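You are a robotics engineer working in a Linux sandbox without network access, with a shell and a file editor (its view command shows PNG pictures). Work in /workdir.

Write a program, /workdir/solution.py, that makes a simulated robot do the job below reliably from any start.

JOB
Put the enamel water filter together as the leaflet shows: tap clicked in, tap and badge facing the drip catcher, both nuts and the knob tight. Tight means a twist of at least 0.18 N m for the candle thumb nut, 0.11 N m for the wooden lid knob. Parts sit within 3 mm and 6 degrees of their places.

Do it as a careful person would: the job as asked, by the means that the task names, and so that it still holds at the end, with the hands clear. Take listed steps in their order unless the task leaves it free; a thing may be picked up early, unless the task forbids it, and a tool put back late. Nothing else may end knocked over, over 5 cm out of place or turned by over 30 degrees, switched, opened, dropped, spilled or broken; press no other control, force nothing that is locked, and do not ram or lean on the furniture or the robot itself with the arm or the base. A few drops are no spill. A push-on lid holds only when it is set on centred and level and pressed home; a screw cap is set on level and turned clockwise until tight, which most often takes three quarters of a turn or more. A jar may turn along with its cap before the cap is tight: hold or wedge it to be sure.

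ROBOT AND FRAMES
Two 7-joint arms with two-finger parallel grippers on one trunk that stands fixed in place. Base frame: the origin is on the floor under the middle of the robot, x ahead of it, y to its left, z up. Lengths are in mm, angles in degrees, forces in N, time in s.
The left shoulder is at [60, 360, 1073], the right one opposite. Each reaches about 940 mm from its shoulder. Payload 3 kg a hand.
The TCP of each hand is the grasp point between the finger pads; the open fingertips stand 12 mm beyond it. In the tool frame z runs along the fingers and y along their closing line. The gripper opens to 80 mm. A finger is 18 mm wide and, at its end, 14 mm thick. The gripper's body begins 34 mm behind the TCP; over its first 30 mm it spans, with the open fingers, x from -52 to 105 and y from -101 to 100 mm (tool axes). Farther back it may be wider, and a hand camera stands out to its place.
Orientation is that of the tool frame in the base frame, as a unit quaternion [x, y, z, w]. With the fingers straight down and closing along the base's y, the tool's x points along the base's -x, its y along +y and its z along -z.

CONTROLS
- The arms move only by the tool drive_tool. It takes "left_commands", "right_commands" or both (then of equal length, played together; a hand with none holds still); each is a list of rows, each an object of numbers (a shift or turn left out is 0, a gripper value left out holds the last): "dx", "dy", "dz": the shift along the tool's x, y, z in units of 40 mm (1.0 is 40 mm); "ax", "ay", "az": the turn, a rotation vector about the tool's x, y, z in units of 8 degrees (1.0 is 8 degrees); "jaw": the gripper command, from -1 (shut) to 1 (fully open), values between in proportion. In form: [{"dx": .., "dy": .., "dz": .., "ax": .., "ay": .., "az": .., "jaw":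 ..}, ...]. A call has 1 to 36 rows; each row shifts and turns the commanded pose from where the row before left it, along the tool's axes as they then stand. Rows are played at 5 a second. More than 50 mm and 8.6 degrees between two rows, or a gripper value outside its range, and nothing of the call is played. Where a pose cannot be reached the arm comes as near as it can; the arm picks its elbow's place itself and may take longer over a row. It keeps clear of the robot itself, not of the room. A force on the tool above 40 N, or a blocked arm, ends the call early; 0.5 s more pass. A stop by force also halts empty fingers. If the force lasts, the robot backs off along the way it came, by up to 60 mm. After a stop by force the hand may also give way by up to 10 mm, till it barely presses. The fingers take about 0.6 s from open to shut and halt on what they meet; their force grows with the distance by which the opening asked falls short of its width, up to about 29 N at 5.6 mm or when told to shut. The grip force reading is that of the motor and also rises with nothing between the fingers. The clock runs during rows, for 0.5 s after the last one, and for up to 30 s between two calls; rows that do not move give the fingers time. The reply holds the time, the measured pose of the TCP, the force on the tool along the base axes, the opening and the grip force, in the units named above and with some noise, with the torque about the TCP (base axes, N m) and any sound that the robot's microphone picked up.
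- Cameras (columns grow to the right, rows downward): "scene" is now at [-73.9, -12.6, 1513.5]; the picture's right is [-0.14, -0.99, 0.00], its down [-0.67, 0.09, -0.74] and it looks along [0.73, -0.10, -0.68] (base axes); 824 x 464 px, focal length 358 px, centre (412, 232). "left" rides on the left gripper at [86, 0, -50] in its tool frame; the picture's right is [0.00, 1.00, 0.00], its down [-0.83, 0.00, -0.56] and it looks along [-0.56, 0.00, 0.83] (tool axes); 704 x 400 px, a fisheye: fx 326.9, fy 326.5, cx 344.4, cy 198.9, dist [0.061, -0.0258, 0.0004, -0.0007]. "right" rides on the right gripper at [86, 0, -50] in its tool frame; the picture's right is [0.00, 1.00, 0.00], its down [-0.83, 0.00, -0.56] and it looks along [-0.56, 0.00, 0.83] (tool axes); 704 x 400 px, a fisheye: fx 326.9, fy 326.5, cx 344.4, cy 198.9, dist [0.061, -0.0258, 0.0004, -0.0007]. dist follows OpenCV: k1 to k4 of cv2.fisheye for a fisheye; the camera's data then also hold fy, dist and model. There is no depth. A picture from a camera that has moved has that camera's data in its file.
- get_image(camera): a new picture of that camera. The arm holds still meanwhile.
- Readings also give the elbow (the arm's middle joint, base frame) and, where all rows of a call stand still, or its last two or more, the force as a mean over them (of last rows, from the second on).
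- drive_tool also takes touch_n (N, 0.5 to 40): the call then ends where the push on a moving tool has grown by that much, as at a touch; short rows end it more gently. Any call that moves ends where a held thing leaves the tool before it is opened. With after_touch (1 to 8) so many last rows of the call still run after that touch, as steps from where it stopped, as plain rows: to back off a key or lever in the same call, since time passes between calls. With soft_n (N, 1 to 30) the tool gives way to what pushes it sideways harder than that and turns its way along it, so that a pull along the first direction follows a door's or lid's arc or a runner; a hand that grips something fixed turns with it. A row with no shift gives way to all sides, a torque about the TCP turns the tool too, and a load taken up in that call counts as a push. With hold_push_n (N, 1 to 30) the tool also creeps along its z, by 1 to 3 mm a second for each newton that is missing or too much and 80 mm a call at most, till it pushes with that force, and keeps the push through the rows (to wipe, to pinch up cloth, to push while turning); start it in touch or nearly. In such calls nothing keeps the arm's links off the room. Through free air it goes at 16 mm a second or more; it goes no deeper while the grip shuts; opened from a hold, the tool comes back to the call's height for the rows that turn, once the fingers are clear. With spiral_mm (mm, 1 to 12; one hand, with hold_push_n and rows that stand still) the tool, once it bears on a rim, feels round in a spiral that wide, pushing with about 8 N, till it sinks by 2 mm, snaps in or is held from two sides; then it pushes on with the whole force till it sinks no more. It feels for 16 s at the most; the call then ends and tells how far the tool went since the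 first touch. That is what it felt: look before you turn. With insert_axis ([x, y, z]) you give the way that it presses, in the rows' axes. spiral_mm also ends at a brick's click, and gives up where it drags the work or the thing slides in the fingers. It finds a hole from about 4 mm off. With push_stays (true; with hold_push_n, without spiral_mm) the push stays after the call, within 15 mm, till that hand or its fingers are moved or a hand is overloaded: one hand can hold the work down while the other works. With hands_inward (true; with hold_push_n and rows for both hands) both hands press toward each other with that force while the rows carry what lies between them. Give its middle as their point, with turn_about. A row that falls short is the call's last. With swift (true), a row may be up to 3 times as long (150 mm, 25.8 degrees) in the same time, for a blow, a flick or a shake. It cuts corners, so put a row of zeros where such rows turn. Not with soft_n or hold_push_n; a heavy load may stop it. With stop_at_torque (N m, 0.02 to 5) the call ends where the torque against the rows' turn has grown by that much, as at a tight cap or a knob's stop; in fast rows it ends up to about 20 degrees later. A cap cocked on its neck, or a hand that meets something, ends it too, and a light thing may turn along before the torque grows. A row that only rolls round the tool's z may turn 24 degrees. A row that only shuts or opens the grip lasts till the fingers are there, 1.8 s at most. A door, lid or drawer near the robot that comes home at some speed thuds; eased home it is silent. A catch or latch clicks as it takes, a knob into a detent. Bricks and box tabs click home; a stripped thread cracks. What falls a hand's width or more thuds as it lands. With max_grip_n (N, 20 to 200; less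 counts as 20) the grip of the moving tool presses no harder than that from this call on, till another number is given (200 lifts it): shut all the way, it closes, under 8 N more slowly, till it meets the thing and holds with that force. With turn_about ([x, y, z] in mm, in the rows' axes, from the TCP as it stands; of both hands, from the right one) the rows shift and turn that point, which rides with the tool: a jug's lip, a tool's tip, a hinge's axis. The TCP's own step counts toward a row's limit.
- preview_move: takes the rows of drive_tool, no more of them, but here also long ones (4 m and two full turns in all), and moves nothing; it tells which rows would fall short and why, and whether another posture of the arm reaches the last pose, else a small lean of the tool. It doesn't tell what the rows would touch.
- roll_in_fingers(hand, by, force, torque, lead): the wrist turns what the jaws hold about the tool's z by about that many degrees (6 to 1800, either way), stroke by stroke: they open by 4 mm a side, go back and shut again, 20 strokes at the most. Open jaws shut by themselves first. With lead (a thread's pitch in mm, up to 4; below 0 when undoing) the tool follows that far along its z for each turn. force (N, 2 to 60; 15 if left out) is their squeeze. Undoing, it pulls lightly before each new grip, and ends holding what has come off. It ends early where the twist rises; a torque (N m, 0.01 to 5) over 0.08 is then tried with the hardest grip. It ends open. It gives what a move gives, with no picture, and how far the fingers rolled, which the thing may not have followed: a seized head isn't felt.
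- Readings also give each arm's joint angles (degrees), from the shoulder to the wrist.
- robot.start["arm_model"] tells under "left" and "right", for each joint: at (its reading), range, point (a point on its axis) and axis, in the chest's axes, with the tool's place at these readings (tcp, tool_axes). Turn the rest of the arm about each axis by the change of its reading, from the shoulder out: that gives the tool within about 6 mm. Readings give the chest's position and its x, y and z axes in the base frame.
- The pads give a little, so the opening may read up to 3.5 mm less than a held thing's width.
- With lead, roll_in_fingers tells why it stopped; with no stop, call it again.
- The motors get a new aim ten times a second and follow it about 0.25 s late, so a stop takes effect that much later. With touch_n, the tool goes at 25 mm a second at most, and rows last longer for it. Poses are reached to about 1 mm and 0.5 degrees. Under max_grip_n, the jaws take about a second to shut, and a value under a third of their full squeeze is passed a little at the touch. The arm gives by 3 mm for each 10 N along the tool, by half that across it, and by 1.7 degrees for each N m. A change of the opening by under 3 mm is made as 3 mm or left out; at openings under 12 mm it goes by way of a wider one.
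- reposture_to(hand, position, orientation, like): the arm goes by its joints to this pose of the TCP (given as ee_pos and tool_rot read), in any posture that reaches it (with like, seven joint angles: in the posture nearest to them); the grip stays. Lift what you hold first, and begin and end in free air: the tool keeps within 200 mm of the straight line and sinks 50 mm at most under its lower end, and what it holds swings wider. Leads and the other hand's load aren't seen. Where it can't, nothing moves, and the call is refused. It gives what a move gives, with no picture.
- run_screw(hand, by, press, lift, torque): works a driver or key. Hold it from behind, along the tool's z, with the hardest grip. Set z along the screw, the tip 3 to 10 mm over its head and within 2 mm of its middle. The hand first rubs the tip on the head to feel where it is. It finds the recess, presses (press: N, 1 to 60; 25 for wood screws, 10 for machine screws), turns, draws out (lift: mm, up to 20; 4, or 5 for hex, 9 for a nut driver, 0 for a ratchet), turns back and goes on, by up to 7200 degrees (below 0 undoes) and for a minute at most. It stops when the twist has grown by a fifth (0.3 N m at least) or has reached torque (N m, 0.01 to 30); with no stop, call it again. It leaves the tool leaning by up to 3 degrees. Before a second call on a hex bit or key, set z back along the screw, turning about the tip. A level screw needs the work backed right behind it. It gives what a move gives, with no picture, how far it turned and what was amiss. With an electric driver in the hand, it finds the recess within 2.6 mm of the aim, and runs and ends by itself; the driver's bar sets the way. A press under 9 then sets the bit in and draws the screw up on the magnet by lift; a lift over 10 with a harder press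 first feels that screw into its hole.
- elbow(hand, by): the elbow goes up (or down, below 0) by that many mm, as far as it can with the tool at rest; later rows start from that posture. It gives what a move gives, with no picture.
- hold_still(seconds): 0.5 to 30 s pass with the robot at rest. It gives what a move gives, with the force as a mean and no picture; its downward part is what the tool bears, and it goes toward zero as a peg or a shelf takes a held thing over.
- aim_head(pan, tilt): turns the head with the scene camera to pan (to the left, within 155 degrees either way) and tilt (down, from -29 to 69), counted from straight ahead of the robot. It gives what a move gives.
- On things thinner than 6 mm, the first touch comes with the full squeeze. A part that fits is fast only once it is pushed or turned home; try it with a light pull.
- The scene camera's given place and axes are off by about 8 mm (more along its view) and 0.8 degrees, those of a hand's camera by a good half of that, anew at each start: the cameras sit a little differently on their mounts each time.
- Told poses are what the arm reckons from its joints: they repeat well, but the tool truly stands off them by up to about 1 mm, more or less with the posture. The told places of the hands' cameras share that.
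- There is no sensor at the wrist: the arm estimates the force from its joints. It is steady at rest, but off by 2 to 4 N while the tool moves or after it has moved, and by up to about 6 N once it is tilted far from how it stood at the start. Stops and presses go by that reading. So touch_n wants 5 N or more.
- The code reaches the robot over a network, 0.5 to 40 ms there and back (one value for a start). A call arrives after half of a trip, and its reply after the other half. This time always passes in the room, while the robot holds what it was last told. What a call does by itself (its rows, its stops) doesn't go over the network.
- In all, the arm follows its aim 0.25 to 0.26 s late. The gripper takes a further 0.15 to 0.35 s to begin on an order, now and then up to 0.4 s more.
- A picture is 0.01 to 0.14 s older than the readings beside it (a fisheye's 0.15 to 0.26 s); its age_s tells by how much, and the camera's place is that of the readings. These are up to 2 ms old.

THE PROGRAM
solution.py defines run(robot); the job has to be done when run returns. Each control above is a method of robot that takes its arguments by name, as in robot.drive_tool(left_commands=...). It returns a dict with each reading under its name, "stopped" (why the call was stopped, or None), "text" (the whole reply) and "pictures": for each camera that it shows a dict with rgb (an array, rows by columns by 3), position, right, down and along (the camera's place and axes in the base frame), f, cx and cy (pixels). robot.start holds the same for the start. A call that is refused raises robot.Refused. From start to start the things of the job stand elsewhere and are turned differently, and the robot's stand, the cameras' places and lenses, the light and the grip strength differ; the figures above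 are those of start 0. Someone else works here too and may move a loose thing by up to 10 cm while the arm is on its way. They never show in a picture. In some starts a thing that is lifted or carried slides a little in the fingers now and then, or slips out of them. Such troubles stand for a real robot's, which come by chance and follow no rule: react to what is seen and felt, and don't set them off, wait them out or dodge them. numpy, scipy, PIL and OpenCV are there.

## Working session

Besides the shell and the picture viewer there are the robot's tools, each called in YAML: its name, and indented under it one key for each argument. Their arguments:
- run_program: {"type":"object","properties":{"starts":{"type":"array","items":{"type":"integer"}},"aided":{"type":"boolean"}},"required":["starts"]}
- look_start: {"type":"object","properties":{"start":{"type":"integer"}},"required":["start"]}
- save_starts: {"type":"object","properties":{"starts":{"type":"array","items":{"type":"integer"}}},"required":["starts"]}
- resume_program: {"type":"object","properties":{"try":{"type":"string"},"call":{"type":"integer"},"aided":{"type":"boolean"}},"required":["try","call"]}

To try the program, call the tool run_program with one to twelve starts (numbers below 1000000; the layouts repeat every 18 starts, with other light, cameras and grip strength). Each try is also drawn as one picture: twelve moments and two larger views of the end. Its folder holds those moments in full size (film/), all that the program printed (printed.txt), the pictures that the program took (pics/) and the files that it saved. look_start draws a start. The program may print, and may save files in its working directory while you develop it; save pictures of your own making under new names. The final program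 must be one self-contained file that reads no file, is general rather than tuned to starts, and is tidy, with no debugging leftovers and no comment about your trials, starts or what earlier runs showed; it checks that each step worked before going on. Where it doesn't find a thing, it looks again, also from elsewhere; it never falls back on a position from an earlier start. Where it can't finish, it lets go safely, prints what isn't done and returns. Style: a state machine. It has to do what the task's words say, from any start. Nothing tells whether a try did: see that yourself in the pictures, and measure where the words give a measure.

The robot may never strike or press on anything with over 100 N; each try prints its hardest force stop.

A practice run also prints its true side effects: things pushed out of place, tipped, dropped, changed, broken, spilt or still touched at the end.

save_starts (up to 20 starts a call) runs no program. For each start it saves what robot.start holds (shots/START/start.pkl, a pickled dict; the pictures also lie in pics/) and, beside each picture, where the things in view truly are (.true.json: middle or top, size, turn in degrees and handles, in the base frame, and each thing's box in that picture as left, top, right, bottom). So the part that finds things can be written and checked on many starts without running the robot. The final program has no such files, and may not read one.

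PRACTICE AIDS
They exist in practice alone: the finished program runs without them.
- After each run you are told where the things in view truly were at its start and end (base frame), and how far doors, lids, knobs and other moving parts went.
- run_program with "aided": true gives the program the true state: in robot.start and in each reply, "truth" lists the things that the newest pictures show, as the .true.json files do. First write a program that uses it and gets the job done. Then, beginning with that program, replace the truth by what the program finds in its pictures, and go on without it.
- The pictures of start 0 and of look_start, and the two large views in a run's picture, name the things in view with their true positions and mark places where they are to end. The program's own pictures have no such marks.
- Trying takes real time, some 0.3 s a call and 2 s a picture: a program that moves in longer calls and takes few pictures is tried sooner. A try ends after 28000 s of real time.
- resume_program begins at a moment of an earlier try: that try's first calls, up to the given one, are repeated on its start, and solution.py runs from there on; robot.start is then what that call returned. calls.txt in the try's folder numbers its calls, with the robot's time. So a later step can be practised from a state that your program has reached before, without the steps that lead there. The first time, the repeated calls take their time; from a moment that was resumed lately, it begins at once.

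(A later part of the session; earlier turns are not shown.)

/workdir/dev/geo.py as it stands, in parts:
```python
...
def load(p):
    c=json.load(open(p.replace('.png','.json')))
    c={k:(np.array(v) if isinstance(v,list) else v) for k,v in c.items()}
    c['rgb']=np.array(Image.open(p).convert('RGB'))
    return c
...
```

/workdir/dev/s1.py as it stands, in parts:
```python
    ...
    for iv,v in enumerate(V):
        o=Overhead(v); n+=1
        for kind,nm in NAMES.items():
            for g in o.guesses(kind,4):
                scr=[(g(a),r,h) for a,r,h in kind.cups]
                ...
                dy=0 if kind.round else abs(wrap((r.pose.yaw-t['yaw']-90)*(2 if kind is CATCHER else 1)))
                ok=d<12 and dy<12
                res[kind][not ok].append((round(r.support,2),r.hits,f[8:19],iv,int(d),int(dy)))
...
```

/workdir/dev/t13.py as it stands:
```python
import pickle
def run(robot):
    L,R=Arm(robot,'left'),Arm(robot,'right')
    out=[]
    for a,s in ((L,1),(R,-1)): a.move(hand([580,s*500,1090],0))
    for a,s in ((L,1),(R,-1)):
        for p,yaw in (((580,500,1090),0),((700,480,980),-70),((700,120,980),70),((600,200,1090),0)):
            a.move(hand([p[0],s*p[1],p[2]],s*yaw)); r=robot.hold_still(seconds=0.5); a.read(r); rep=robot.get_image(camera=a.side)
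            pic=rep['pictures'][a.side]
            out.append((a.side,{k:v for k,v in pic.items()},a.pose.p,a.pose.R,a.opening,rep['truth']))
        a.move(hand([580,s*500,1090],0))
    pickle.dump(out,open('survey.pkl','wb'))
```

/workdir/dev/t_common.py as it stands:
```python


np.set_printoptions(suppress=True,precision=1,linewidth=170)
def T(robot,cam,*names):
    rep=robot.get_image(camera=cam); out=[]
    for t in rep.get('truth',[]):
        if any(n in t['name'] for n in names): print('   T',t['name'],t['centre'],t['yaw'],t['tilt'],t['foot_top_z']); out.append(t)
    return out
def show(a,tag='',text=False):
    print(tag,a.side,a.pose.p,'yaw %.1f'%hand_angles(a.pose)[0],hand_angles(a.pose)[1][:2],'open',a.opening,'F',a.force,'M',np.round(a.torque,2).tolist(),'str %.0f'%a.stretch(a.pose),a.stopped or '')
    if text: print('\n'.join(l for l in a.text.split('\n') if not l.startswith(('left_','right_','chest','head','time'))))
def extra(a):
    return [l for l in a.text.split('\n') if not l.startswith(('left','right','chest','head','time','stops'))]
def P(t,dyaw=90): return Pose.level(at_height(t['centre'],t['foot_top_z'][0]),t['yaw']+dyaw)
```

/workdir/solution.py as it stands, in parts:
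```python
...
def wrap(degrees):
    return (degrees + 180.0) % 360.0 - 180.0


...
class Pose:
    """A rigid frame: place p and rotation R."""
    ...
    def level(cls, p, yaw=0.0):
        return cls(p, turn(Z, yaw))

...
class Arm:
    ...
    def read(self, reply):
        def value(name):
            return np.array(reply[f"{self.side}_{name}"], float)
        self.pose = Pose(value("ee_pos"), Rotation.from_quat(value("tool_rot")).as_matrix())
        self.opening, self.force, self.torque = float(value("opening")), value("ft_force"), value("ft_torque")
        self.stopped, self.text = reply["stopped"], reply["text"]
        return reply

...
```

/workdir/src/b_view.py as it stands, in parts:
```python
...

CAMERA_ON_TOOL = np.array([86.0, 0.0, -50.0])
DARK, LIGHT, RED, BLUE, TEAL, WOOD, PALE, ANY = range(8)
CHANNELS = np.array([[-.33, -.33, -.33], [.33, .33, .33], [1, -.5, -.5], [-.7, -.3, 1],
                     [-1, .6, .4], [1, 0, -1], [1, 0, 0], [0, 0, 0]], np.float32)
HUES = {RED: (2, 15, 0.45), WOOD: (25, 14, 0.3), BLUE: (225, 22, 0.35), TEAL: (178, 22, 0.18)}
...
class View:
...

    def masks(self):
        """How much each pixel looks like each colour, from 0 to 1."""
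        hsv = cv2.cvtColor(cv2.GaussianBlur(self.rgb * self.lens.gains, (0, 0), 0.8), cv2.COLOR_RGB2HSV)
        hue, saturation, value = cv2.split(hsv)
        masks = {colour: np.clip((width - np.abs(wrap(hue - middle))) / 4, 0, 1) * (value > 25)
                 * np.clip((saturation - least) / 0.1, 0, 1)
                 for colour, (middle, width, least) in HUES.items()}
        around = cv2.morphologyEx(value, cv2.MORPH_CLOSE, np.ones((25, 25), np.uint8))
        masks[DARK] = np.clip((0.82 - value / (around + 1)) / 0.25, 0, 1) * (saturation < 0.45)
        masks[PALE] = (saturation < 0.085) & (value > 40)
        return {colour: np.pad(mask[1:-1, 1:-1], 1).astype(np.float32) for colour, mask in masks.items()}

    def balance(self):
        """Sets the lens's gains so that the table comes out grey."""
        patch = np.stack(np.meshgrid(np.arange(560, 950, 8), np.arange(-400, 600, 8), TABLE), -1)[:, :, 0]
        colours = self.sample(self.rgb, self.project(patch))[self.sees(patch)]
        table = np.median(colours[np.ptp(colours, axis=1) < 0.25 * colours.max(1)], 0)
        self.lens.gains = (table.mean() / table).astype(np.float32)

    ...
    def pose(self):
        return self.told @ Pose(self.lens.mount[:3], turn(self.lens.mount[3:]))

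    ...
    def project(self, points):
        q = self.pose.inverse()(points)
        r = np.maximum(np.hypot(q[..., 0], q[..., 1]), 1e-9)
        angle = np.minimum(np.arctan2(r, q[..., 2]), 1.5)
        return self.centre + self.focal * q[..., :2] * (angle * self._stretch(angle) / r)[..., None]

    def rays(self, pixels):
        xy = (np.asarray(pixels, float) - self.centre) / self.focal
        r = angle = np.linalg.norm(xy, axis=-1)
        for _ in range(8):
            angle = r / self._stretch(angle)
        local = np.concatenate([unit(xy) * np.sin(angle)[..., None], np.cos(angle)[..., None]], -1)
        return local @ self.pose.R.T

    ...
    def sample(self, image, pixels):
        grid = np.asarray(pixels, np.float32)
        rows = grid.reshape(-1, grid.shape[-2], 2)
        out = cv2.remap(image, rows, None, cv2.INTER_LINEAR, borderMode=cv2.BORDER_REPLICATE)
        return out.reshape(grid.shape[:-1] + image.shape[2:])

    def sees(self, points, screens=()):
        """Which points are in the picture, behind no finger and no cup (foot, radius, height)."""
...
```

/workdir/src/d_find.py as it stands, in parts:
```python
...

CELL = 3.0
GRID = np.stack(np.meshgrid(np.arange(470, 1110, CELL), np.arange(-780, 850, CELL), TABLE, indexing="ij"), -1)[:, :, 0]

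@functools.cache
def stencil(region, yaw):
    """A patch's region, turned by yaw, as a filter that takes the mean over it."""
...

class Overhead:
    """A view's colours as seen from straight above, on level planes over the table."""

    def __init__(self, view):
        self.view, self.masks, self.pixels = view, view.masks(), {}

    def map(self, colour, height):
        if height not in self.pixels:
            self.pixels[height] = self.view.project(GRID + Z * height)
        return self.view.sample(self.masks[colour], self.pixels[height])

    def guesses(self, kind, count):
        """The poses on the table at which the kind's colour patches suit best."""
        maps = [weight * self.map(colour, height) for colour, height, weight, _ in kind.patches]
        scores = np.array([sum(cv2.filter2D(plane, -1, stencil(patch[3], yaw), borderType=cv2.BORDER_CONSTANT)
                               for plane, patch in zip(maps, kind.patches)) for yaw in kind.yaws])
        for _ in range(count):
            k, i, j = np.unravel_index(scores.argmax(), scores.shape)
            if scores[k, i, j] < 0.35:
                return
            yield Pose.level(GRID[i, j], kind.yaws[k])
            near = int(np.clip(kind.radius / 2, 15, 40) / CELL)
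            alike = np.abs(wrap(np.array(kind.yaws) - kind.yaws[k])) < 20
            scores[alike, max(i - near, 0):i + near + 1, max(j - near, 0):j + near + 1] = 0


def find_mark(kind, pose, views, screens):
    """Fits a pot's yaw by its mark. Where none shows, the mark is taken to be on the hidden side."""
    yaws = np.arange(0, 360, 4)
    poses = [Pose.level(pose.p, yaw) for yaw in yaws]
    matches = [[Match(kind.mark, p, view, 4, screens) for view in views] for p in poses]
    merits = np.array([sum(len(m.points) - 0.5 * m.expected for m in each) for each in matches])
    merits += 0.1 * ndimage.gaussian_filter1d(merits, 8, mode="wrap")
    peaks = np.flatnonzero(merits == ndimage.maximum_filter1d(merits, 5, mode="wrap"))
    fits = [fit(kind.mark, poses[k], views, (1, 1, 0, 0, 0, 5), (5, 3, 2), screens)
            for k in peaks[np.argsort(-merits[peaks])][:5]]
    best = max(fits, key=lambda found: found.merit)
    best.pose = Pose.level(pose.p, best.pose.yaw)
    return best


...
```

```bash
cd /workdir; for r in 013 014 015 016 017 018 019; do echo "## $r"; grep -v '^\[\]' runs/${r}_start3/printed.txt | cut -c1-170 | head -42; done | head -190
```

```text
## 013
over right [791.  -77.8 965.4] yaw 64.9 [0. 0.] open 30.5 F [-0.5 -0.9 -0.6] M [0.01, -0.12, 0.08] str 703 
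right joints allow a turn about the tool's z of: [170.0, -170.0]
stops so far: 1, the hardest at 40 N
   T enamel tank [715.0, -43.0, 856.0] -88.0 0 [796.0, 916.0]
down right [791.1 -78.1 895.8] yaw 65.0 [0.1 0.1] open 30.5 F [-0.3 -1.1  0.6] M [-0.06, -0.15, 0.03] str 696 
right joints allow a turn about the tool's z of: [170.0, -180.0]
stops so far: 1, the hardest at 40 N
grip right [790.6 -78.1 896. ] yaw 65.5 [0.1 0.1] open 3.8 F [-2.8 -1.6  1.6] M [-0.15, -0.11, 0.33] str 695 
in left [581.3 -47.2 837.5] yaw 1.9 [30.1  1.1] open 23.8 F [-0.3  3.3 -0.9] M [-0.06, -0.17, -0.15] str 510 
push0 left [583.3 -47.2 837.4] yaw 1.8 [30.1  1. ] open 23.8 F [-0.5  3.7 -1.6] M [-0.13, -0.17, -0.21] str 512 
 right [790.9 -78.5 896. ] yaw 65.5 [0.1 0.1] open 3.8 F [-3.2 -3.   1.5] M [-0.03, -0.1, 0.36] str 695 
   T oak filter stand [671.0, -44.0, 767.0] -88.0 0 [730.0, 804.0]
   T enamel tank [715.0, -43.0, 856.0] -88.0 0 [796.0, 916.0]
   T push-in tap [595.0, -47.0, 837.0] -88.0 90 [804.0, 871.0]
push1 left [584.1 -47.6 837.6] yaw 1.8 [30.1  1.2] open 23.8 F [-5.2  3.7 -1.6] M [-0.03, -0.24, -0.17] str 513 
 right [791.  -78.5 896.1] yaw 65.6 [0.1 0.1] open 3.8 F [-2.1 -3.1  1.1] M [-0.04, -0.08, 0.4] str 696 
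   T oak filter stand [671.0, -44.0, 767.0] -88.0 0 [730.0, 804.0]
   T enamel tank [715.0, -43.0, 856.0] -88.0 0 [796.0, 916.0]
   T push-in tap [596.0, -47.0, 837.0] -88.0 90 [804.0, 871.0]
push2 left [584.4 -47.8 837.8] yaw 1.8 [30.   1.2] open 23.8 F [-9.7  3.7 -2.5] M [-0.02, -0.29, -0.14] str 513 
 right [791.2 -78.3 896.3] yaw 65.6 [ 0.1 -0.1] open 3.8 F [ 0.1 -2.7  1.1] M [-0.07, -0.12, 0.4] str 696 
   T oak filter stand [671.0, -44.0, 767.0] -88.0 0 [730.0, 804.0]
   T enamel tank [715.0, -43.0, 856.0] -88.0 0 [796.0, 916.0]
   T push-in tap [596.0, -48.0, 838.0] -88.0 90 [805.0, 871.0]
push3 left [586.3 -48.1 837.1] yaw 1.8 [29.9  1.2] open 23.8 F [-11.5   5.1  -2.4] M [0.0, -0.19, -0.14] str 515 
 right [792.3 -78.9 896.8] yaw 65.5 [0.4 0.1] open 3.8 F [ 2.7 -2.7  0.2] M [-0.05, -0.33, 0.28] str 696 
   T oak filter stand [672.0, -45.0, 767.0] -88.0 0 [730.0, 804.0]
   T enamel tank [717.0, -43.0, 856.0] -88.0 0 [796.0, 917.0]
   T push-in tap [598.0, -48.0, 837.0] -88.0 90 [804.0, 870.0]
push4 left [586.6 -48.2 836.9] yaw 1.7 [29.9  1.1] open 23.8 F [-15.1   4.1  -1.7] M [0.07, -0.22, -0.08] str 515 
 right [792.5 -79.  896.8] yaw 65.5 [0.4 0.1] open 3.8 F [ 3.9 -2.4  0.1] M [-0.07, -0.3, 0.29] str 696 
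   T oak filter stand [672.0, -45.0, 767.0] -88.0 0 [730.0, 804.0]
   T enamel tank [717.0, -43.0, 856.0] -88.0 0 [796.0, 917.0]
   T push-in tap [598.0, -48.0, 837.0] -88.0 90 [804.0, 870.0]
push5 left [588.5 -47.7 836.8] yaw 1.5 [30.1  1.2] open 23.8 F [-14.8   5.9  -1. ] M [0.0, -0.08, -0.19] str 516 
 right [793.4 -79.8 897. ] yaw 65.4 [ 0.4 -0. ] open 3.8 F [ 7.8 -2.6 -0.1] M [-0.13, -0.31, 0.25] str 696 
   T oak filter stand [674.0, -45.0, 767.0] -88.0 0 [730.0, 804.0]
   T enamel tank [718.0, -44.0, 857.0] -88.0 0 [796.0, 917.0]
   T push-in tap [600.0, -47.0, 837.0] -88.0 90 [804.0, 870.0]
push6 left [589.5 -48.2 836.4] yaw 1.5 [30.1  1.2] open 23.8 F [-16.8   6.8  -1.8] M [-0.02, -0.04, -0.15] str 517 
 right [794.2 -80.3 897. ] yaw 65.3 [ 0.4 -0. ] open 3.8 F [10.1 -2.6 -0.1] M [-0.12, -0.33, 0.21] str 697 
   T oak filter stand [674.0, -46.0, 767.0] -88.0 0 [730.0, 804.0]
## 014
push0 left [593.5 -48.6 836.2] yaw 1.3 [30.3  1. ] open 23.8 F [-29.4   7.3   0.2] M [0.06, -0.35, -0.21] str 520 
left joints allow a turn about the tool's z of: [300.0, -110.0]
stops so far: 1, the hardest at 40 N
 right [797.3 -82.1 899.2] yaw 65.1 [ 1.1 -0.1] open 3.8 F [18.6 -3.8  0.8] M [-0.24, -0.38, 0.13] str 697 
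   T enamel tank [723.0, -46.0, 858.0] -89.0 1 [796.0, 920.0]
   T push-in tap [605.0, -49.0, 836.0] -89.0 91 [803.0, 870.0]
push1 left [594.6 -49.1 835.9] yaw 1.3 [30.3  1. ] open 23.8 F [-31.1   7.4  -1.6] M [-0.11, -0.46, -0.07] str 521 
left joints allow a turn about the tool's z of: [300.0, -110.0]
stops so far: 1, the hardest at 40 N
 right [798.2 -82.5 900. ] yaw 65.1 [ 1.2 -0. ] open 3.8 F [20.6 -3.3  1.4] M [-0.33, -0.43, 0.1] str 697 
   T enamel tank [724.0, -46.0, 858.0] -89.0 1 [796.0, 921.0]
   T push-in tap [606.0, -49.0, 836.0] -89.0 91 [802.0, 870.0]
push2 left [595.3 -49.4 835.8] yaw 1.3 [30.5  0.9] open 23.8 F [-32.    5.9  -1.4] M [0.0, -0.55, -0.13] str 521 
left joints allow a turn about the tool's z of: [300.0, -110.0]
stops so far: 1, the hardest at 40 N
 right [798.4 -82.7 900.9] yaw 65.1 [ 1.5 -0.2] open 3.8 F [21.7 -3.9  1.9] M [-0.4, -0.41, 0.05] str 697 
   T enamel tank [724.0, -47.0, 859.0] -89.0 2 [796.0, 921.0]
   T push-in tap [607.0, -49.0, 836.0] -89.0 92 [802.0, 870.0]
push3 left [596.5 -49.2 835.5] yaw 1.2 [30.7  0.9] open 23.8 F [-33.3   7.2  -3.1] M [-0.18, -0.92, -0.22] str 522 
left joints allow a turn about the tool's z of: [300.0, -110.0]
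stops so far: 1, the hardest at 40 N
 right [799.2 -82.8 901.6] yaw 65.0 [ 1.6 -0.1] open 3.8 F [22.3 -3.8  2.7] M [-0.36, -0.58, 0.09] str 697 
   T enamel tank [725.0, -47.0, 859.0] -89.0 2 [796.0, 922.0]
   T push-in tap [608.0, -49.0, 836.0] -89.0 92 [802.0, 870.0]
push4 left [597.  -49.5 835.7] yaw 1.2 [30.8  0.9] open 23.8 F [-36.    7.1  -3.5] M [-0.05, -1.07, -0.22] str 522 
left joints allow a turn about the tool's z of: [300.0, -110.0]
stops so far: 1, the hardest at 40 N
 right [799.7 -83.  902. ] yaw 65.0 [ 1.7 -0.1] open 3.8 F [24.8 -3.5  2.1] M [-0.34, -0.61, 0.14] str 697 
   T enamel tank [726.0, -47.0, 859.0] -89.0 2 [796.0, 923.0]
   T push-in tap [608.0, -49.0, 836.0] -89.0 92 [802.0, 870.0]
   T enamel tank [726.0, -47.0, 859.0] -89.0 2 [796.0, 923.0]
## 015
dict_keys(['stopped', 'text', 'time', 'left_ee_pos', 'left_tool_rot', 'left_ft_force', 'left_ft_torque', 'left_opening', 'left_gripper_force', 'left_joint angles', 'left_
pull0 left [592.5 -48.4 836.2] yaw 1.3 [30.1  1. ] open 23.8 F [-22.    6.1  -1.1] M [-0.05, -0.35, -0.23] str 519 
   T enamel tank [722.0, -46.0, 857.0] -89.0 1 [796.0, 919.0]
   T push-in tap [604.0, -48.0, 836.0] -89.0 91 [803.0, 870.0]
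pull1 left [591.6 -47.9 836.2] yaw 1.3 [30.1  0.9] open 23.8 F [-14.7   4.1  -1.6] M [0.09, -0.28, -0.32] str 518 
   T enamel tank [721.0, -45.0, 857.0] -89.0 1 [796.0, 919.0]
   T push-in tap [603.0, -48.0, 836.0] -89.0 91 [803.0, 870.0]
pull2 left [590.9 -47.5 836.4] yaw 1.4 [30.   1.1] open 23.8 F [-11.8   3.5  -1.2] M [0.18, -0.13, -0.27] str 518 
   T enamel tank [720.0, -45.0, 857.0] -89.0 1 [796.0, 918.0]
   T push-in tap [602.0, -48.0, 837.0] -89.0 91 [803.0, 870.0]
pull3 left [589.5 -47.4 836.6] yaw 1.5 [29.8  1.2] open 23.8 F [-6.9  3.1 -2.4] M [0.27, 0.04, -0.18] str 517 
   T enamel tank [719.0, -44.0, 857.0] -89.0 1 [796.0, 918.0]
   T push-in tap [601.0, -47.0, 837.0] -89.0 91 [803.0, 870.0]
pull4 left [589.1 -47.3 837. ] yaw 1.3 [29.8  0.8] open 23.8 F [-2.3  1.4 -4.2] M [0.26, 0.11, -0.31] str 516 
   T enamel tank [719.0, -44.0, 857.0] -89.0 0 [796.0, 918.0]
   T push-in tap [600.0, -47.0, 837.0] -89.0 90 [804.0, 870.0]
pull5 left [587.9 -47.  837.8] yaw 1.4 [29.6  1.1] open 23.8 F [ 2.4  1.5 -1.9] M [0.31, 0.21, -0.32] str 516 
   T enamel tank [717.0, -44.0, 857.0] -89.0 0 [797.0, 918.0]
   T push-in tap [599.0, -47.0, 838.0] -89.0 90 [805.0, 871.0]
pull6 left [587.  -47.  837.8] yaw 1.7 [29.9  1. ] open 23.8 F [ 5.7  2.5 -1. ] M [0.31, 0.21, -0.34] str 514 
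   T enamel tank [717.0, -44.0, 857.0] -89.0 0 [797.0, 917.0]
   T push-in tap [598.0, -47.0, 838.0] -88.0 90 [805.0, 871.0]
pull7 left [582.7 -47.3 838.1] yaw 1.8 [30.3  1.1] open 23.8 F [ 1.   3.3 -0.7] M [0.05, -0.09, -0.25] str 511 
['heard: pop']
   T enamel tank [716.0, -44.0, 856.0] -89.0 0 [796.0, 917.0]
   T push-in tap [594.0, -47.0, 838.0] -88.0 90 [805.0, 871.0]
pull8 left [579.7 -47.6 837.8] yaw 1.8 [30.1  1. ] open 23.8 F [ 0.6  2.2 -1.2] M [0.09, -0.12, -0.21] str 509 
   T enamel tank [716.0, -44.0, 856.0] -89.0 0 [796.0, 917.0]
   T push-in tap [591.0, -47.0, 838.0] -88.0 90 [804.0, 871.0]
pull9 left [577.6 -48.1 837.4] yaw 1.8 [30.1  1.2] open 23.8 F [ 0.6  2.8 -1. ] M [0.17, -0.01, -0.22] str 508 
   T enamel tank [717.0, -44.0, 856.0] -89.0 0 [796.0, 916.0]
   T push-in tap [589.0, -48.0, 837.0] -88.0 90 [804.0, 870.0]
pull10 left [574.5 -47.8 838. ] yaw 1.8 [30.1  1. ] open 23.8 F [-0.6  2.4 -1.6] M [0.06, -0.23, -0.24] str 506 
   T enamel tank [716.0, -44.0, 856.0] -89.0 0 [796.0, 917.0]
   T push-in tap [586.0, -48.0, 838.0] -88.0 90 [805.0, 871.0]
pull11 left [571.7 -47.5 837.3] yaw 1.8 [30.1  1. ] open 23.8 F [0.1 1.6 0.2] M [0.15, -0.06, -0.13] str 503 
   T enamel tank [716.0, -44.0, 856.0] -89.0 0 [796.0, 916.0]
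   T push-in tap [583.0, -47.0, 837.0] -88.0 90 [804.0, 870.0]
## 016
in left [575.1 -47.8 837.5] yaw 1.9 [30.1  1.2] open 23.8 F [-3.   3.2 -1.8] M [-0.13, -0.14, -0.21] str 506 
push0 left [577.5 -47.8 837.4] yaw 1.8 [30.3  1.1] open 23.8 F [-1.1  2.4 -1.4] M [-0.13, -0.14, -0.12] str 508 
push1 left [578.2 -47.9 837.6] yaw 1.9 [30.1  1.2] open 23.8 F [-2.1  3.1 -1.6] M [-0.18, -0.03, -0.21] str 509 
push2 left [580.3 -47.7 837.2] yaw 1.8 [30.3  1.1] open 23.8 F [-1.5  3.6 -1.7] M [-0.23, -0.18, -0.16] str 510 
push3 left [581.3 -47.6 837.6] yaw 1.9 [30.1  1.2] open 23.8 F [-3.4  3.1 -1.9] M [-0.14, -0.21, -0.16] str 511 
push4 left [583.4 -47.6 837.3] yaw 1.8 [30.3  1.1] open 23.8 F [-1.7  3.2 -0.1] M [-0.13, -0.17, -0.17] str 512 
push5 left [583.9 -47.7 837.6] yaw 1.9 [30.1  1.2] open 23.8 F [-3.6  3.2 -1.5] M [-0.13, -0.09, -0.21] str 513 
push6 left [584.1 -47.6 837.2] yaw 1.9 [30.1  1.2] open 23.8 F [-7.8  4.4 -0.3] M [-0.13, -0.1, -0.18] str 513 
push7 left [584.9 -47.6 837.2] yaw 1.8 [30.  1.] open 23.8 F [-10.2   3.9  -1.2] M [-0.14, -0.06, -0.2] str 513 
push8 left [585.4 -47.7 837. ] yaw 1.8 [29.9  1.2] open 23.8 F [-12.2   5.3  -0.9] M [-0.12, -0.02, -0.2] str 514 
push9 left [585.9 -48.2 836.9] yaw 1.8 [29.9  1.2] open 23.8 F [-12.6   6.5  -0.2] M [-0.2, 0.06, -0.17] str 515 
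push10 left [586.7 -47.9 836.9] yaw 1.7 [29.8  1.2] open 23.8 F [-16.    6.2   0.2] M [-0.17, -0.02, -0.15] str 516 
push11 left [588.3 -47.6 836.7] yaw 1.7 [30.1  1.2] open 23.8 F [-16.4   6.8   0.3] M [-0.14, -0.23, -0.12] str 516 
['heard: snap']
   T oak filter stand [673.0, -45.0, 767.0] -88.0 0 [730.0, 804.0]
   T enamel tank [718.0, -44.0, 856.0] -88.0 0 [796.0, 917.0]
   T push-in tap [600.0, -47.0, 837.0] -88.0 90 [804.0, 870.0]
more left [589.  -48.1 836.6] yaw 1.7 [30.1  1.2] open 23.8 F [-18.4   7.6   0.5] M [-0.12, -0.25, -0.15] str 517 
relax left [585.9 -47.3 837. ] yaw 1.8 [30.   1.2] open 23.8 F [1.8 3.8 4. ] M [0.19, 0.15, -0.17] str 514 
   T oak filter stand [674.0, -45.0, 767.0] -88.0 0 [730.0, 804.0]
   T enamel tank [716.0, -43.0, 856.0] -88.0 0 [796.0, 916.0]
   T push-in tap [597.0, -47.0, 837.0] -88.0 90 [804.0, 870.0]
   T oak filter stand [674.0, -45.0, 767.0] -88.0 0 [730.0, 804.0]
   T enamel tank [716.0, -43.0, 856.0] -88.0 0 [796.0, 916.0]
   T push-in tap [597.0, -47.0, 837.0] -88.0 90 [804.0, 870.0]
   T enamel top chamber [886.0, -240.0, 790.0] -1.0 0 [730.0, 850.0]
badge 269.0
   T enamel top chamber [886.0, -240.0, 790.0] -1.0 0 [730.0, 850.0]
grip right [ 810.8 -275.8  829.5] yaw 114.7 [-0.1  0.1] open 3.6 F [-0.5 -3.5 -1.1] M [0.2, 0.09, -0.09] str 669 
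lift right [ 810.8 -275.7 1045.1] yaw 115.1 [-0.  -0.3] open 3.6 F [ 0.2  0.4 -6.4] M [-0.39, 0.43, 0.07] str 691 
   T enamel top chamber [885.0, -239.0, 1003.0] 1.0 2 [939.0, 1067.0]
over right [ 680.    30.6 1047.1] yaw 25.3 [ 0.1 -0.1] open 3.8 F [ 0.3  0.1 -6. ] M [0.37, 0.04, 0.01] str 669 
   T enamel tank [716.0, -43.0, 856.0] -88.0 0 [796.0, 916.0]
   T enamel top chamber [717.0, -42.0, 1005.0] -89.0 2 [940.0, 1069.0]
## 017
   T enamel tank [716.0, -43.0, 856.0] -88.0 0 [796.0, 916.0]
   T enamel top chamber [717.0, -43.0, 985.0] -87.0 2 [922.0, 1048.0]
touch right [ 679.7   30.8 1007.9] yaw 25.4 [ 0.3 -0.5] open 2.9 F [ 0.9 -1.1 -3.4] M [0.23, 0.29, 0.05] str 660 stopped in row 27 (right hand): the force on the tool cha
   T enamel tank [716.0, -43.0, 856.0] -88.0 0 [796.0, 916.0]
   T enamel top chamber [717.0, -44.0, 966.0] -87.0 0 [906.0, 1026.0]
   T enamel tank [716.0, -43.0, 856.0] -88.0 0 [796.0, 916.0]
   T enamel top chamber [717.0, -43.0, 966.0] -87.0 0 [906.0, 1026.0]
   T enamel tank [716.0, -43.0, 856.0] -88.0 0 [796.0, 916.0]
   T enamel top chamber [717.0, -43.0, 966.0] -87.0 0 [906.0, 1026.0]
[array([ 714.9,   -3.6, 1014. ]), array([ 719.1,  -82.4, 1014. ])]
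   T candle seal [680.0, -347.0, 735.0] 58.0 0 [730.0, 740.0]
   T candle seal [753.0, -481.0, 735.0] 164.0 0 [730.0, 740.0]
   T candle seal [680.0, -347.0, 735.0] 58.0 0 [730.0, 740.0]
   T candle seal [753.0, -481.0, 735.0] 164.0 0 [730.0, 740.0]
grip right [ 679.7 -347.   743.1] yaw -0.3 [-0.1 -0.2] open 28.1 F [ 0.3 -0.2 -1.2] M [-0.06, -0.01, 0.06] str 546 
carry right [ 560.1 -298.9 1089.4] yaw 89.8 [-0.1  0.1] open 28.1 F [ 1.8 -1.5 -1.1] M [0.17, 0.18, 0.02] str 472 
   T candle seal [715.0, -4.0, 1044.0] 149.0 0 [1039.0, 1049.0]
   T candle seal [753.0, -481.0, 735.0] 164.0 0 [730.0, 740.0]
   T candle seal [714.0, -4.0, 1024.0] 149.0 0 [1019.0, 1029.0]
   T candle seal [753.0, -481.0, 735.0] 164.0 0 [730.0, 740.0]
down right [ 714.6   -3.6 1001.3] yaw 90.3 [ 0. -0.] open 31.0 F [-0.5 -1.3 -0.4] M [0.12, -0.07, 0.05] str 671 
   T candle seal [715.0, -4.0, 993.0] 149.0 0 [988.0, 999.0]
   T candle seal [753.0, -481.0, 735.0] 164.0 0 [730.0, 740.0]
   T candle seal [715.0, -4.0, 925.0] 150.0 0 [920.0, 930.0]
   T candle seal [753.0, -481.0, 735.0] 164.0 0 [730.0, 740.0]
   T enamel top chamber [717.0, -43.0, 966.0] -87.0 0 [906.0, 1026.0]
   T candle seal [715.0, -4.0, 925.0] 150.0 0 [920.0, 930.0]
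   T candle seal [753.0, -481.0, 735.0] 164.0 0 [730.0, 740.0]
## 018
   T filter candle [733.0, -210.0, 766.0] -129.0 0 [730.0, 802.0]
   T filter candle [592.0, -249.0, 766.0] 36.0 0 [730.0, 802.0]
   T filter candle [733.0, -210.0, 766.0] -129.0 0 [730.0, 802.0]
   T filter candle [592.0, -249.0, 766.0] 36.0 0 [730.0, 802.0]
grip right [ 592.1 -249.   798.5] yaw -0.0 [-0.1 -0.2] open 42.7 F [ 0.4 -1.9 -1.6] M [0.24, -0.01, 0.03] str 461 
   T filter candle [733.0, -210.0, 766.0] -129.0 0 [730.0, 802.0]
   T filter candle [716.0, -2.0, 1081.0] 126.0 1 [1045.0, 1117.0]
   T filter candle [733.0, -210.0, 766.0] -129.0 0 [730.0, 802.0]
   T filter candle [715.0, -3.0, 1058.0] 126.0 0 [1022.0, 1094.0]
down right [ 715.7   -3.4 1072.2] yaw 90.0 [ 0.2 -0.1] open 42.7 F [ 0.6 -1.  -1.8] M [-0.07, 0.05, 0.01] str 689 
   T filter candle [733.0, -210.0, 766.0] -129.0 0 [730.0, 802.0]
```

```bash
cd /workdir; python3 - <<'EOF'
import json,glob
for s in range(18):
    T={}
    for f in glob.glob(f'shots/{s}/pics/*.true.json'):
        d=json.load(open(f))
        for t in (d if isinstance(d,list) else d.get('things',d.get('truth'))):
            T[t['name']]=t
    if 'tap rest' in T and 'push-in tap' in T: print(s,T['tap rest']['centre'],T['tap rest']['yaw'],T['push-in tap']['centre'],T['push-in tap']['yaw'])
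print(T['tap rest'])
EOF
grep -v '^\[\]' runs/018_start3/printed.txt | cut -c1-170 | tail -n +11 | head -30; grep -v '^\[\]' runs/019_start3/printed.txt | cut -c1-170 | head -20; ls runs/011_start3/pics runs/012_start3/pics | grep png | tr '\n' ' '
```

```text
0 [679.0, 188.0, 742.0] -109.0 [686.0, 185.0, 772.0] -109.0
1 [607.0, 414.0, 742.0] -104.0 [615.0, 412.0, 772.0] -104.0
2 [714.0, 331.0, 742.0] -127.0 [721.0, 326.0, 772.0] -127.0
3 [674.0, 293.0, 742.0] -95.0 [682.0, 292.0, 772.0] -95.0
4 [600.0, 180.0, 742.0] -112.0 [607.0, 177.0, 772.0] -112.0
5 [616.0, 451.0, 742.0] -92.0 [624.0, 451.0, 772.0] -92.0
6 [684.0, 329.0, 742.0] -59.0 [690.0, 333.0, 772.0] -59.0
7 [687.0, 370.0, 742.0] -81.0 [695.0, 371.0, 772.0] -81.0
8 [609.0, 322.0, 742.0] -55.0 [615.0, 327.0, 772.0] -55.0
9 [638.0, 326.0, 742.0] -112.0 [645.0, 323.0, 772.0] -112.0
10 [585.0, 281.0, 742.0] -110.0 [593.0, 279.0, 772.0] -110.0
11 [595.0, 344.0, 742.0] -112.0 [603.0, 341.0, 772.0] -112.0
12 [608.0, 432.0, 742.0] -55.0 [614.0, 437.0, 772.0] -55.0
13 [601.0, 277.0, 742.0] -73.0 [609.0, 280.0, 772.0] -73.0
14 [632.0, 368.0, 742.0] -103.0 [640.0, 366.0, 772.0] -103.0
15 [598.0, 419.0, 742.0] -61.0 [605.0, 423.0, 772.0] -61.0
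16 [600.0, 203.0, 742.0] -126.0 [606.0, 199.0, 772.0] -126.0
17 [626.0, 371.0, 742.0] -91.0 [634.0, 371.0, 772.0] -91.0
{'name': 'tap rest', 'centre': [626.0, 371.0, 742.0], 'size': [44.0, 48.0, 24.0], 'yaw': -91.0, 'tilt': 0, 'foot_top_z': [730.0, 754.0], 'box': [462, 146, 506, 188]}
   T filter candle [733.0, -210.0, 766.0] -129.0 0 [730.0, 802.0]
   T filter candle [715.0, -3.0, 1040.0] 126.0 0 [1004.0, 1076.0]
down right [ 715.8   -3.3 1003.3] yaw 90.0 [ 0.2 -0.1] open 42.7 F [ 0.   0.5 -1.2] M [0.06, 0.02, 0.07] str 672 
   T filter candle [733.0, -210.0, 766.0] -129.0 0 [730.0, 802.0]
   T filter candle [715.0, -3.0, 971.0] 126.0 0 [935.0, 1007.0]
down right [715.4  -3.2 998.3] yaw 90.0 [ 0.2 -0.1] open 42.7 F [0.4 0.3 0.2] M [0.04, 0.01, 0.07] str 671 stopped in row 10 (right hand): the force on the tool changed b
["stopped in row 10 (right hand): the force on the tool changed by as much as was asked; the commanded pose now lies on the row's line, as far along as the tool got"]
   T filter candle [733.0, -210.0, 766.0] -129.0 0 [730.0, 802.0]
   T filter candle [715.0, -3.0, 966.0] 126.0 0 [930.0, 1002.0]
   T enamel top chamber [717.0, -43.0, 966.0] -87.0 0 [906.0, 1026.0]
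   T filter candle [733.0, -210.0, 766.0] -129.0 0 [730.0, 802.0]
   T filter candle [715.0, -3.0, 966.0] 126.0 0 [930.0, 1002.0]
   T candle thumb nut [619.0, -171.0, 737.0] -117.0 0 [730.0, 744.0]
   T candle thumb nut [626.0, -448.0, 737.0] 77.0 0 [730.0, 744.0]
   T candle thumb nut [619.0, -171.0, 737.0] -117.0 0 [730.0, 744.0]
   T candle thumb nut [626.0, -448.0, 737.0] 77.0 0 [730.0, 744.0]
grip right [ 626.5 -448.1  744. ] yaw 0.1 [0.1 0. ] open 28.3 F [-0.7 -1.4  0.1] M [-0.02, -0.05, 0.1] str 500 
   T candle thumb nut [619.0, -171.0, 737.0] -117.0 0 [730.0, 744.0]
   T candle thumb nut [715.0, -4.0, 1045.0] 167.0 0 [1038.0, 1052.0]
   T candle thumb nut [619.0, -171.0, 737.0] -117.0 0 [730.0, 744.0]
   T candle thumb nut [715.0, -4.0, 1026.0] 167.0 0 [1019.0, 1033.0]
down right [ 715.    -4.2 1013.3] yaw 90.0 [-0.2 -0.2] open 28.3 F [ 0.2 -0.5 -0.4] M [0.12, 0.04, 0.08] str 675 
   T candle thumb nut [619.0, -171.0, 737.0] -117.0 0 [730.0, 744.0]
   T candle thumb nut [715.0, -4.0, 1006.0] 166.0 0 [999.0, 1013.0]
start right [ 625.7 -447.5  843.5] yaw 0.0 [0.1 0. ] open 28.3 F [-1.  -1.3 -0.3] M [0.04, -0.28, -0.14] str 485 
   T candle thumb nut [619.0, -171.0, 737.0] -117.0 0 [730.0, 744.0]
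   T candle thumb nut [715.0, -4.0, 1046.0] 166.0 0 [1039.0, 1053.0]
   T candle thumb nut [619.0, -171.0, 737.0] -117.0 0 [730.0, 744.0]
   T candle thumb nut [716.0, -4.0, 1026.0] 166.0 0 [1019.0, 1033.0]
down right [ 715.7   -3.9 1023.9] yaw 89.6 [0.1 0.4] open 28.3 F [ 0.2 -0.7  1. ] M [0.02, -0.07, 0.2] str 676 stopped in row 17 (right hand): the force on the tool chang
["stopped in row 17 (right hand): the force on the tool changed by as much as was asked; the commanded pose now lies on the row's line, as far along as the tool got"]
   T candle thumb nut [619.0, -171.0, 737.0] -117.0 0 [730.0, 744.0]
   T candle thumb nut [716.0, -4.0, 1016.0] 166.0 0 [1009.0, 1023.0]
081_left.png 088_left.png 090_left.png 093_left.png 096_left.png 099_left.png 101_left.png 106_left.png 108_left.png 110_left.png 114_left.png 116_left.png 118_left.png 121_left.png 123_left.png 125_left.png 126_left.png 128_right.png 130_right.png 134_right.png 137_right.png 140_right.png 144_right.png 147_right.png 150_right.png 153_right.png 
```

```bash
cd /workdir; cat > mk.sh <<'EOF'
#!/bin/sh
cat src/[a-z]_*.py "$@" > solution.py
EOF
python3 - <<'EOF'
import re
p='src/b_view.py'; s=open(p).read()
old=s[s.index('    def masks(self):'):s.index('    def balance(self):')]
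new='''    @functools.cached_property
    def masks(self):
        """How much each pixel looks like each colour, from 0 to 1; the fingers look like none."""
        hsv = cv2.cvtColor(cv2.GaussianBlur(self.rgb * self.lens.gains, (0, 0), 0.8), cv2.COLOR_RGB2HSV)
        hue, saturation, value = cv2.split(hsv)
        masks = {colour: np.clip((width - np.abs(wrap(hue - middle))) / 4, 0, 1) * (value > 25)
                 * np.clip((saturation - least) / 0.1, 0, 1)
                 for colour, (middle, width, least) in HUES.items()}
        around = cv2.morphologyEx(value, cv2.MORPH_CLOSE, np.ones((25, 25), np.uint8))
        masks[DARK] = np.clip((0.82 - value / (around + 1)) / 0.25, 0, 1) * (saturation < 0.45)
        masks[PALE] = (cv2.blur(saturation, (5, 5)) < 0.085) & (value > 40)
        coarse = np.stack(np.meshgrid(*[np.arange(1.5, side, 4) for side in self.size]), -1)
        seen = cv2.resize(self.sees(self.pose.p + 500 * self.rays(coarse)).astype(np.uint8), self.size)
        return {colour: (mask * seen).astype(np.float32) for colour, mask in masks.items()}

    def overhead(self, colour, height):
        """A colour's mask as seen from straight above, on a level plane over the table."""
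        return self.sample(self.masks[colour], self.project(GRID + Z * height))

'''
s=s.replace(old,new)
s=s.replace('''CAMERA_ON_TOOL = np.array([86.0, 0.0, -50.0])
''','''CAMERA_ON_TOOL = np.array([86.0, 0.0, -50.0])
CELL = 3.0
GRID = np.stack(np.meshgrid(np.arange(470, 1050, CELL), np.arange(-780, 780, CELL), TABLE, indexing="ij"), -1)[:, :, 0]
''')
open(p,'w').write(s)
p='src/d_find.py'; s=open(p).read()
s=s[:s.index('CELL = 3.0')]+s[s.index('@functools.cache'):]
old=s[s.index('class Overhead:'):s.index('def find_mark')]
new='''def guesses(kind, view, count):
    """The poses on the table at which the kind's colour patches suit a view best."""
    planes = [(weight * view.overhead(colour, height), region) for colour, height, weight, region in kind.patches]
    scores = np.array([sum(cv2.filter2D(plane, -1, stencil(region, yaw), borderType=cv2.BORDER_CONSTANT)
                           for plane, region in planes) for yaw in kind.yaws])
    for _ in range(count):
        k, i, j = np.unravel_index(scores.argmax(), scores.shape)
        if scores[k, i, j] < 0.35:
            return
        yield Pose.level(GRID[i, j], kind.yaws[k])
        near = int(np.clip(kind.radius / 2, 15, 40) / CELL)
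        alike = np.abs(wrap(np.array(kind.yaws) - kind.yaws[k])) < 20
        scores[alike, max(i - near, 0):i + near + 1, max(j - near, 0):j + near + 1] = 0


'''
s=s.replace(old,new)
open(p,'w').write(s)
p='dev/s1.py'; s=open(p).read()
s=s.replace("o=Overhead(v); n+=1","n+=1").replace("o.guesses(kind,4)","guesses(kind,v,4)").replace("d<12 and","d<25 and")
open(p,'w').write(s)
EOF
cd dev; python3 s1.py
```

```text
1.2261292338371277
stand true 26 [0.17 0.32 0.55] false 170 [(0.31, 48, '031_start17', 1, 33, 3), (0.31, 48, '030_start15', 1, 38, 2), (0.3, 62, '031_start2/', 3, 41, 0), (0.27, 56, '031_start0/', 7, 48, 0), (0.25, 47, '030_start15', 2, 14, 32)]
drip catcher true 22 [0.47 0.61 0.86] false 200 [(0.59, 51, '031_start16', 0, 325, 72), (0.55, 66, '031_start17', 4, 420, 30), (0.55, 50, '031_start16', 0, 325, 73), (0.54, 20, '031_start17', 5, 56, 3), (0.53, 64, '031_start10', 0, 7, 20)]
tank true 58 [0.41 0.7  0.9 ] false 6 [(0.75, 90, '031_start16', 7, 25, 0), (0.38, 46, '031_start0/', 3, 168, 0), (0.31, 37, '031_start2/', 4, 241, 0), (0.31, 26, '031_start17', 3, 152, 0), (0.28, 34, '031_start10', 3, 185, 0)]
tap true 23 [0.54 0.59 0.72] false 201 [(0.78, 58, '031_start2/', 7, 12, 28), (0.77, 10, '031_start16', 5, 435, 22), (0.76, 56, '031_start2/', 0, 42, 177), (0.75, 55, '031_start0/', 7, 11, 19), (0.74, 55, '031_start17', 7, 55, 100)]
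filter candle true 66 [0.57 0.83 0.92] false 58 [(0.43, 15, '031_start2/', 4, 270, 0), (0.32, 25, '031_start16', 3, 80, 0), (0.25, 21, '031_start16', 4, 253, 0), (0.23, 19, '031_start16', 4, 245, 0), (0.22, 17, '031_start2/', 0, 248, 0)]
lid true 31 [0.4  0.55 0.85] false 184 [(0.58, 38, '031_start2/', 4, 758, 0), (0.57, 51, '031_start16', 7, 246, 0), (0.56, 50, '031_start16', 3, 249, 0), (0.54, 49, '030_start15', 3, 28, 0), (0.53, 48, '031_start2/', 3, 259, 0)]
candle seal true 62 [0.8  0.9  0.96] false 59 [(0.83, 19, '031_start10', 6, 668, 0), (0.83, 19, '031_start0/', 6, 282, 0), (0.62, 18, '031_start17', 6, 415, 0), (0.55, 33, '031_start0/', 6, 302, 0), (0.53, 32, '031_start2/', 6, 396, 0)]
thumb nut true 70 [0.75 0.94 1.  ] false 82 [(0.71, 17, '031_start0/', 3, 84, 0), (0.65, 39, '031_start0/', 3, 259, 0), (0.65, 39, '031_start0/', 3, 259, 0), (0.63, 22, '031_start16', 3, 79, 0), (0.57, 34, '031_start2/', 3, 408, 0)]
lid knob true 51 [0.18 0.99 1.  ] false 173 [(0.93, 25, '031_start0/', 6, 221, 0), (0.93, 25, '031_start0/', 6, 221, 0), (0.88, 21, '031_start6/', 3, 590, 0), (0.75, 36, '031_start2/', 4, 531, 0), (0.75, 36, '031_start16', 1, 273, 0)]
```

```bash
cd /workdir; ./mk.sh dev/t_common.py dev/t13.py; python3 -c "exec(open('solution.py').read())"
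```

```text
(no output)
```

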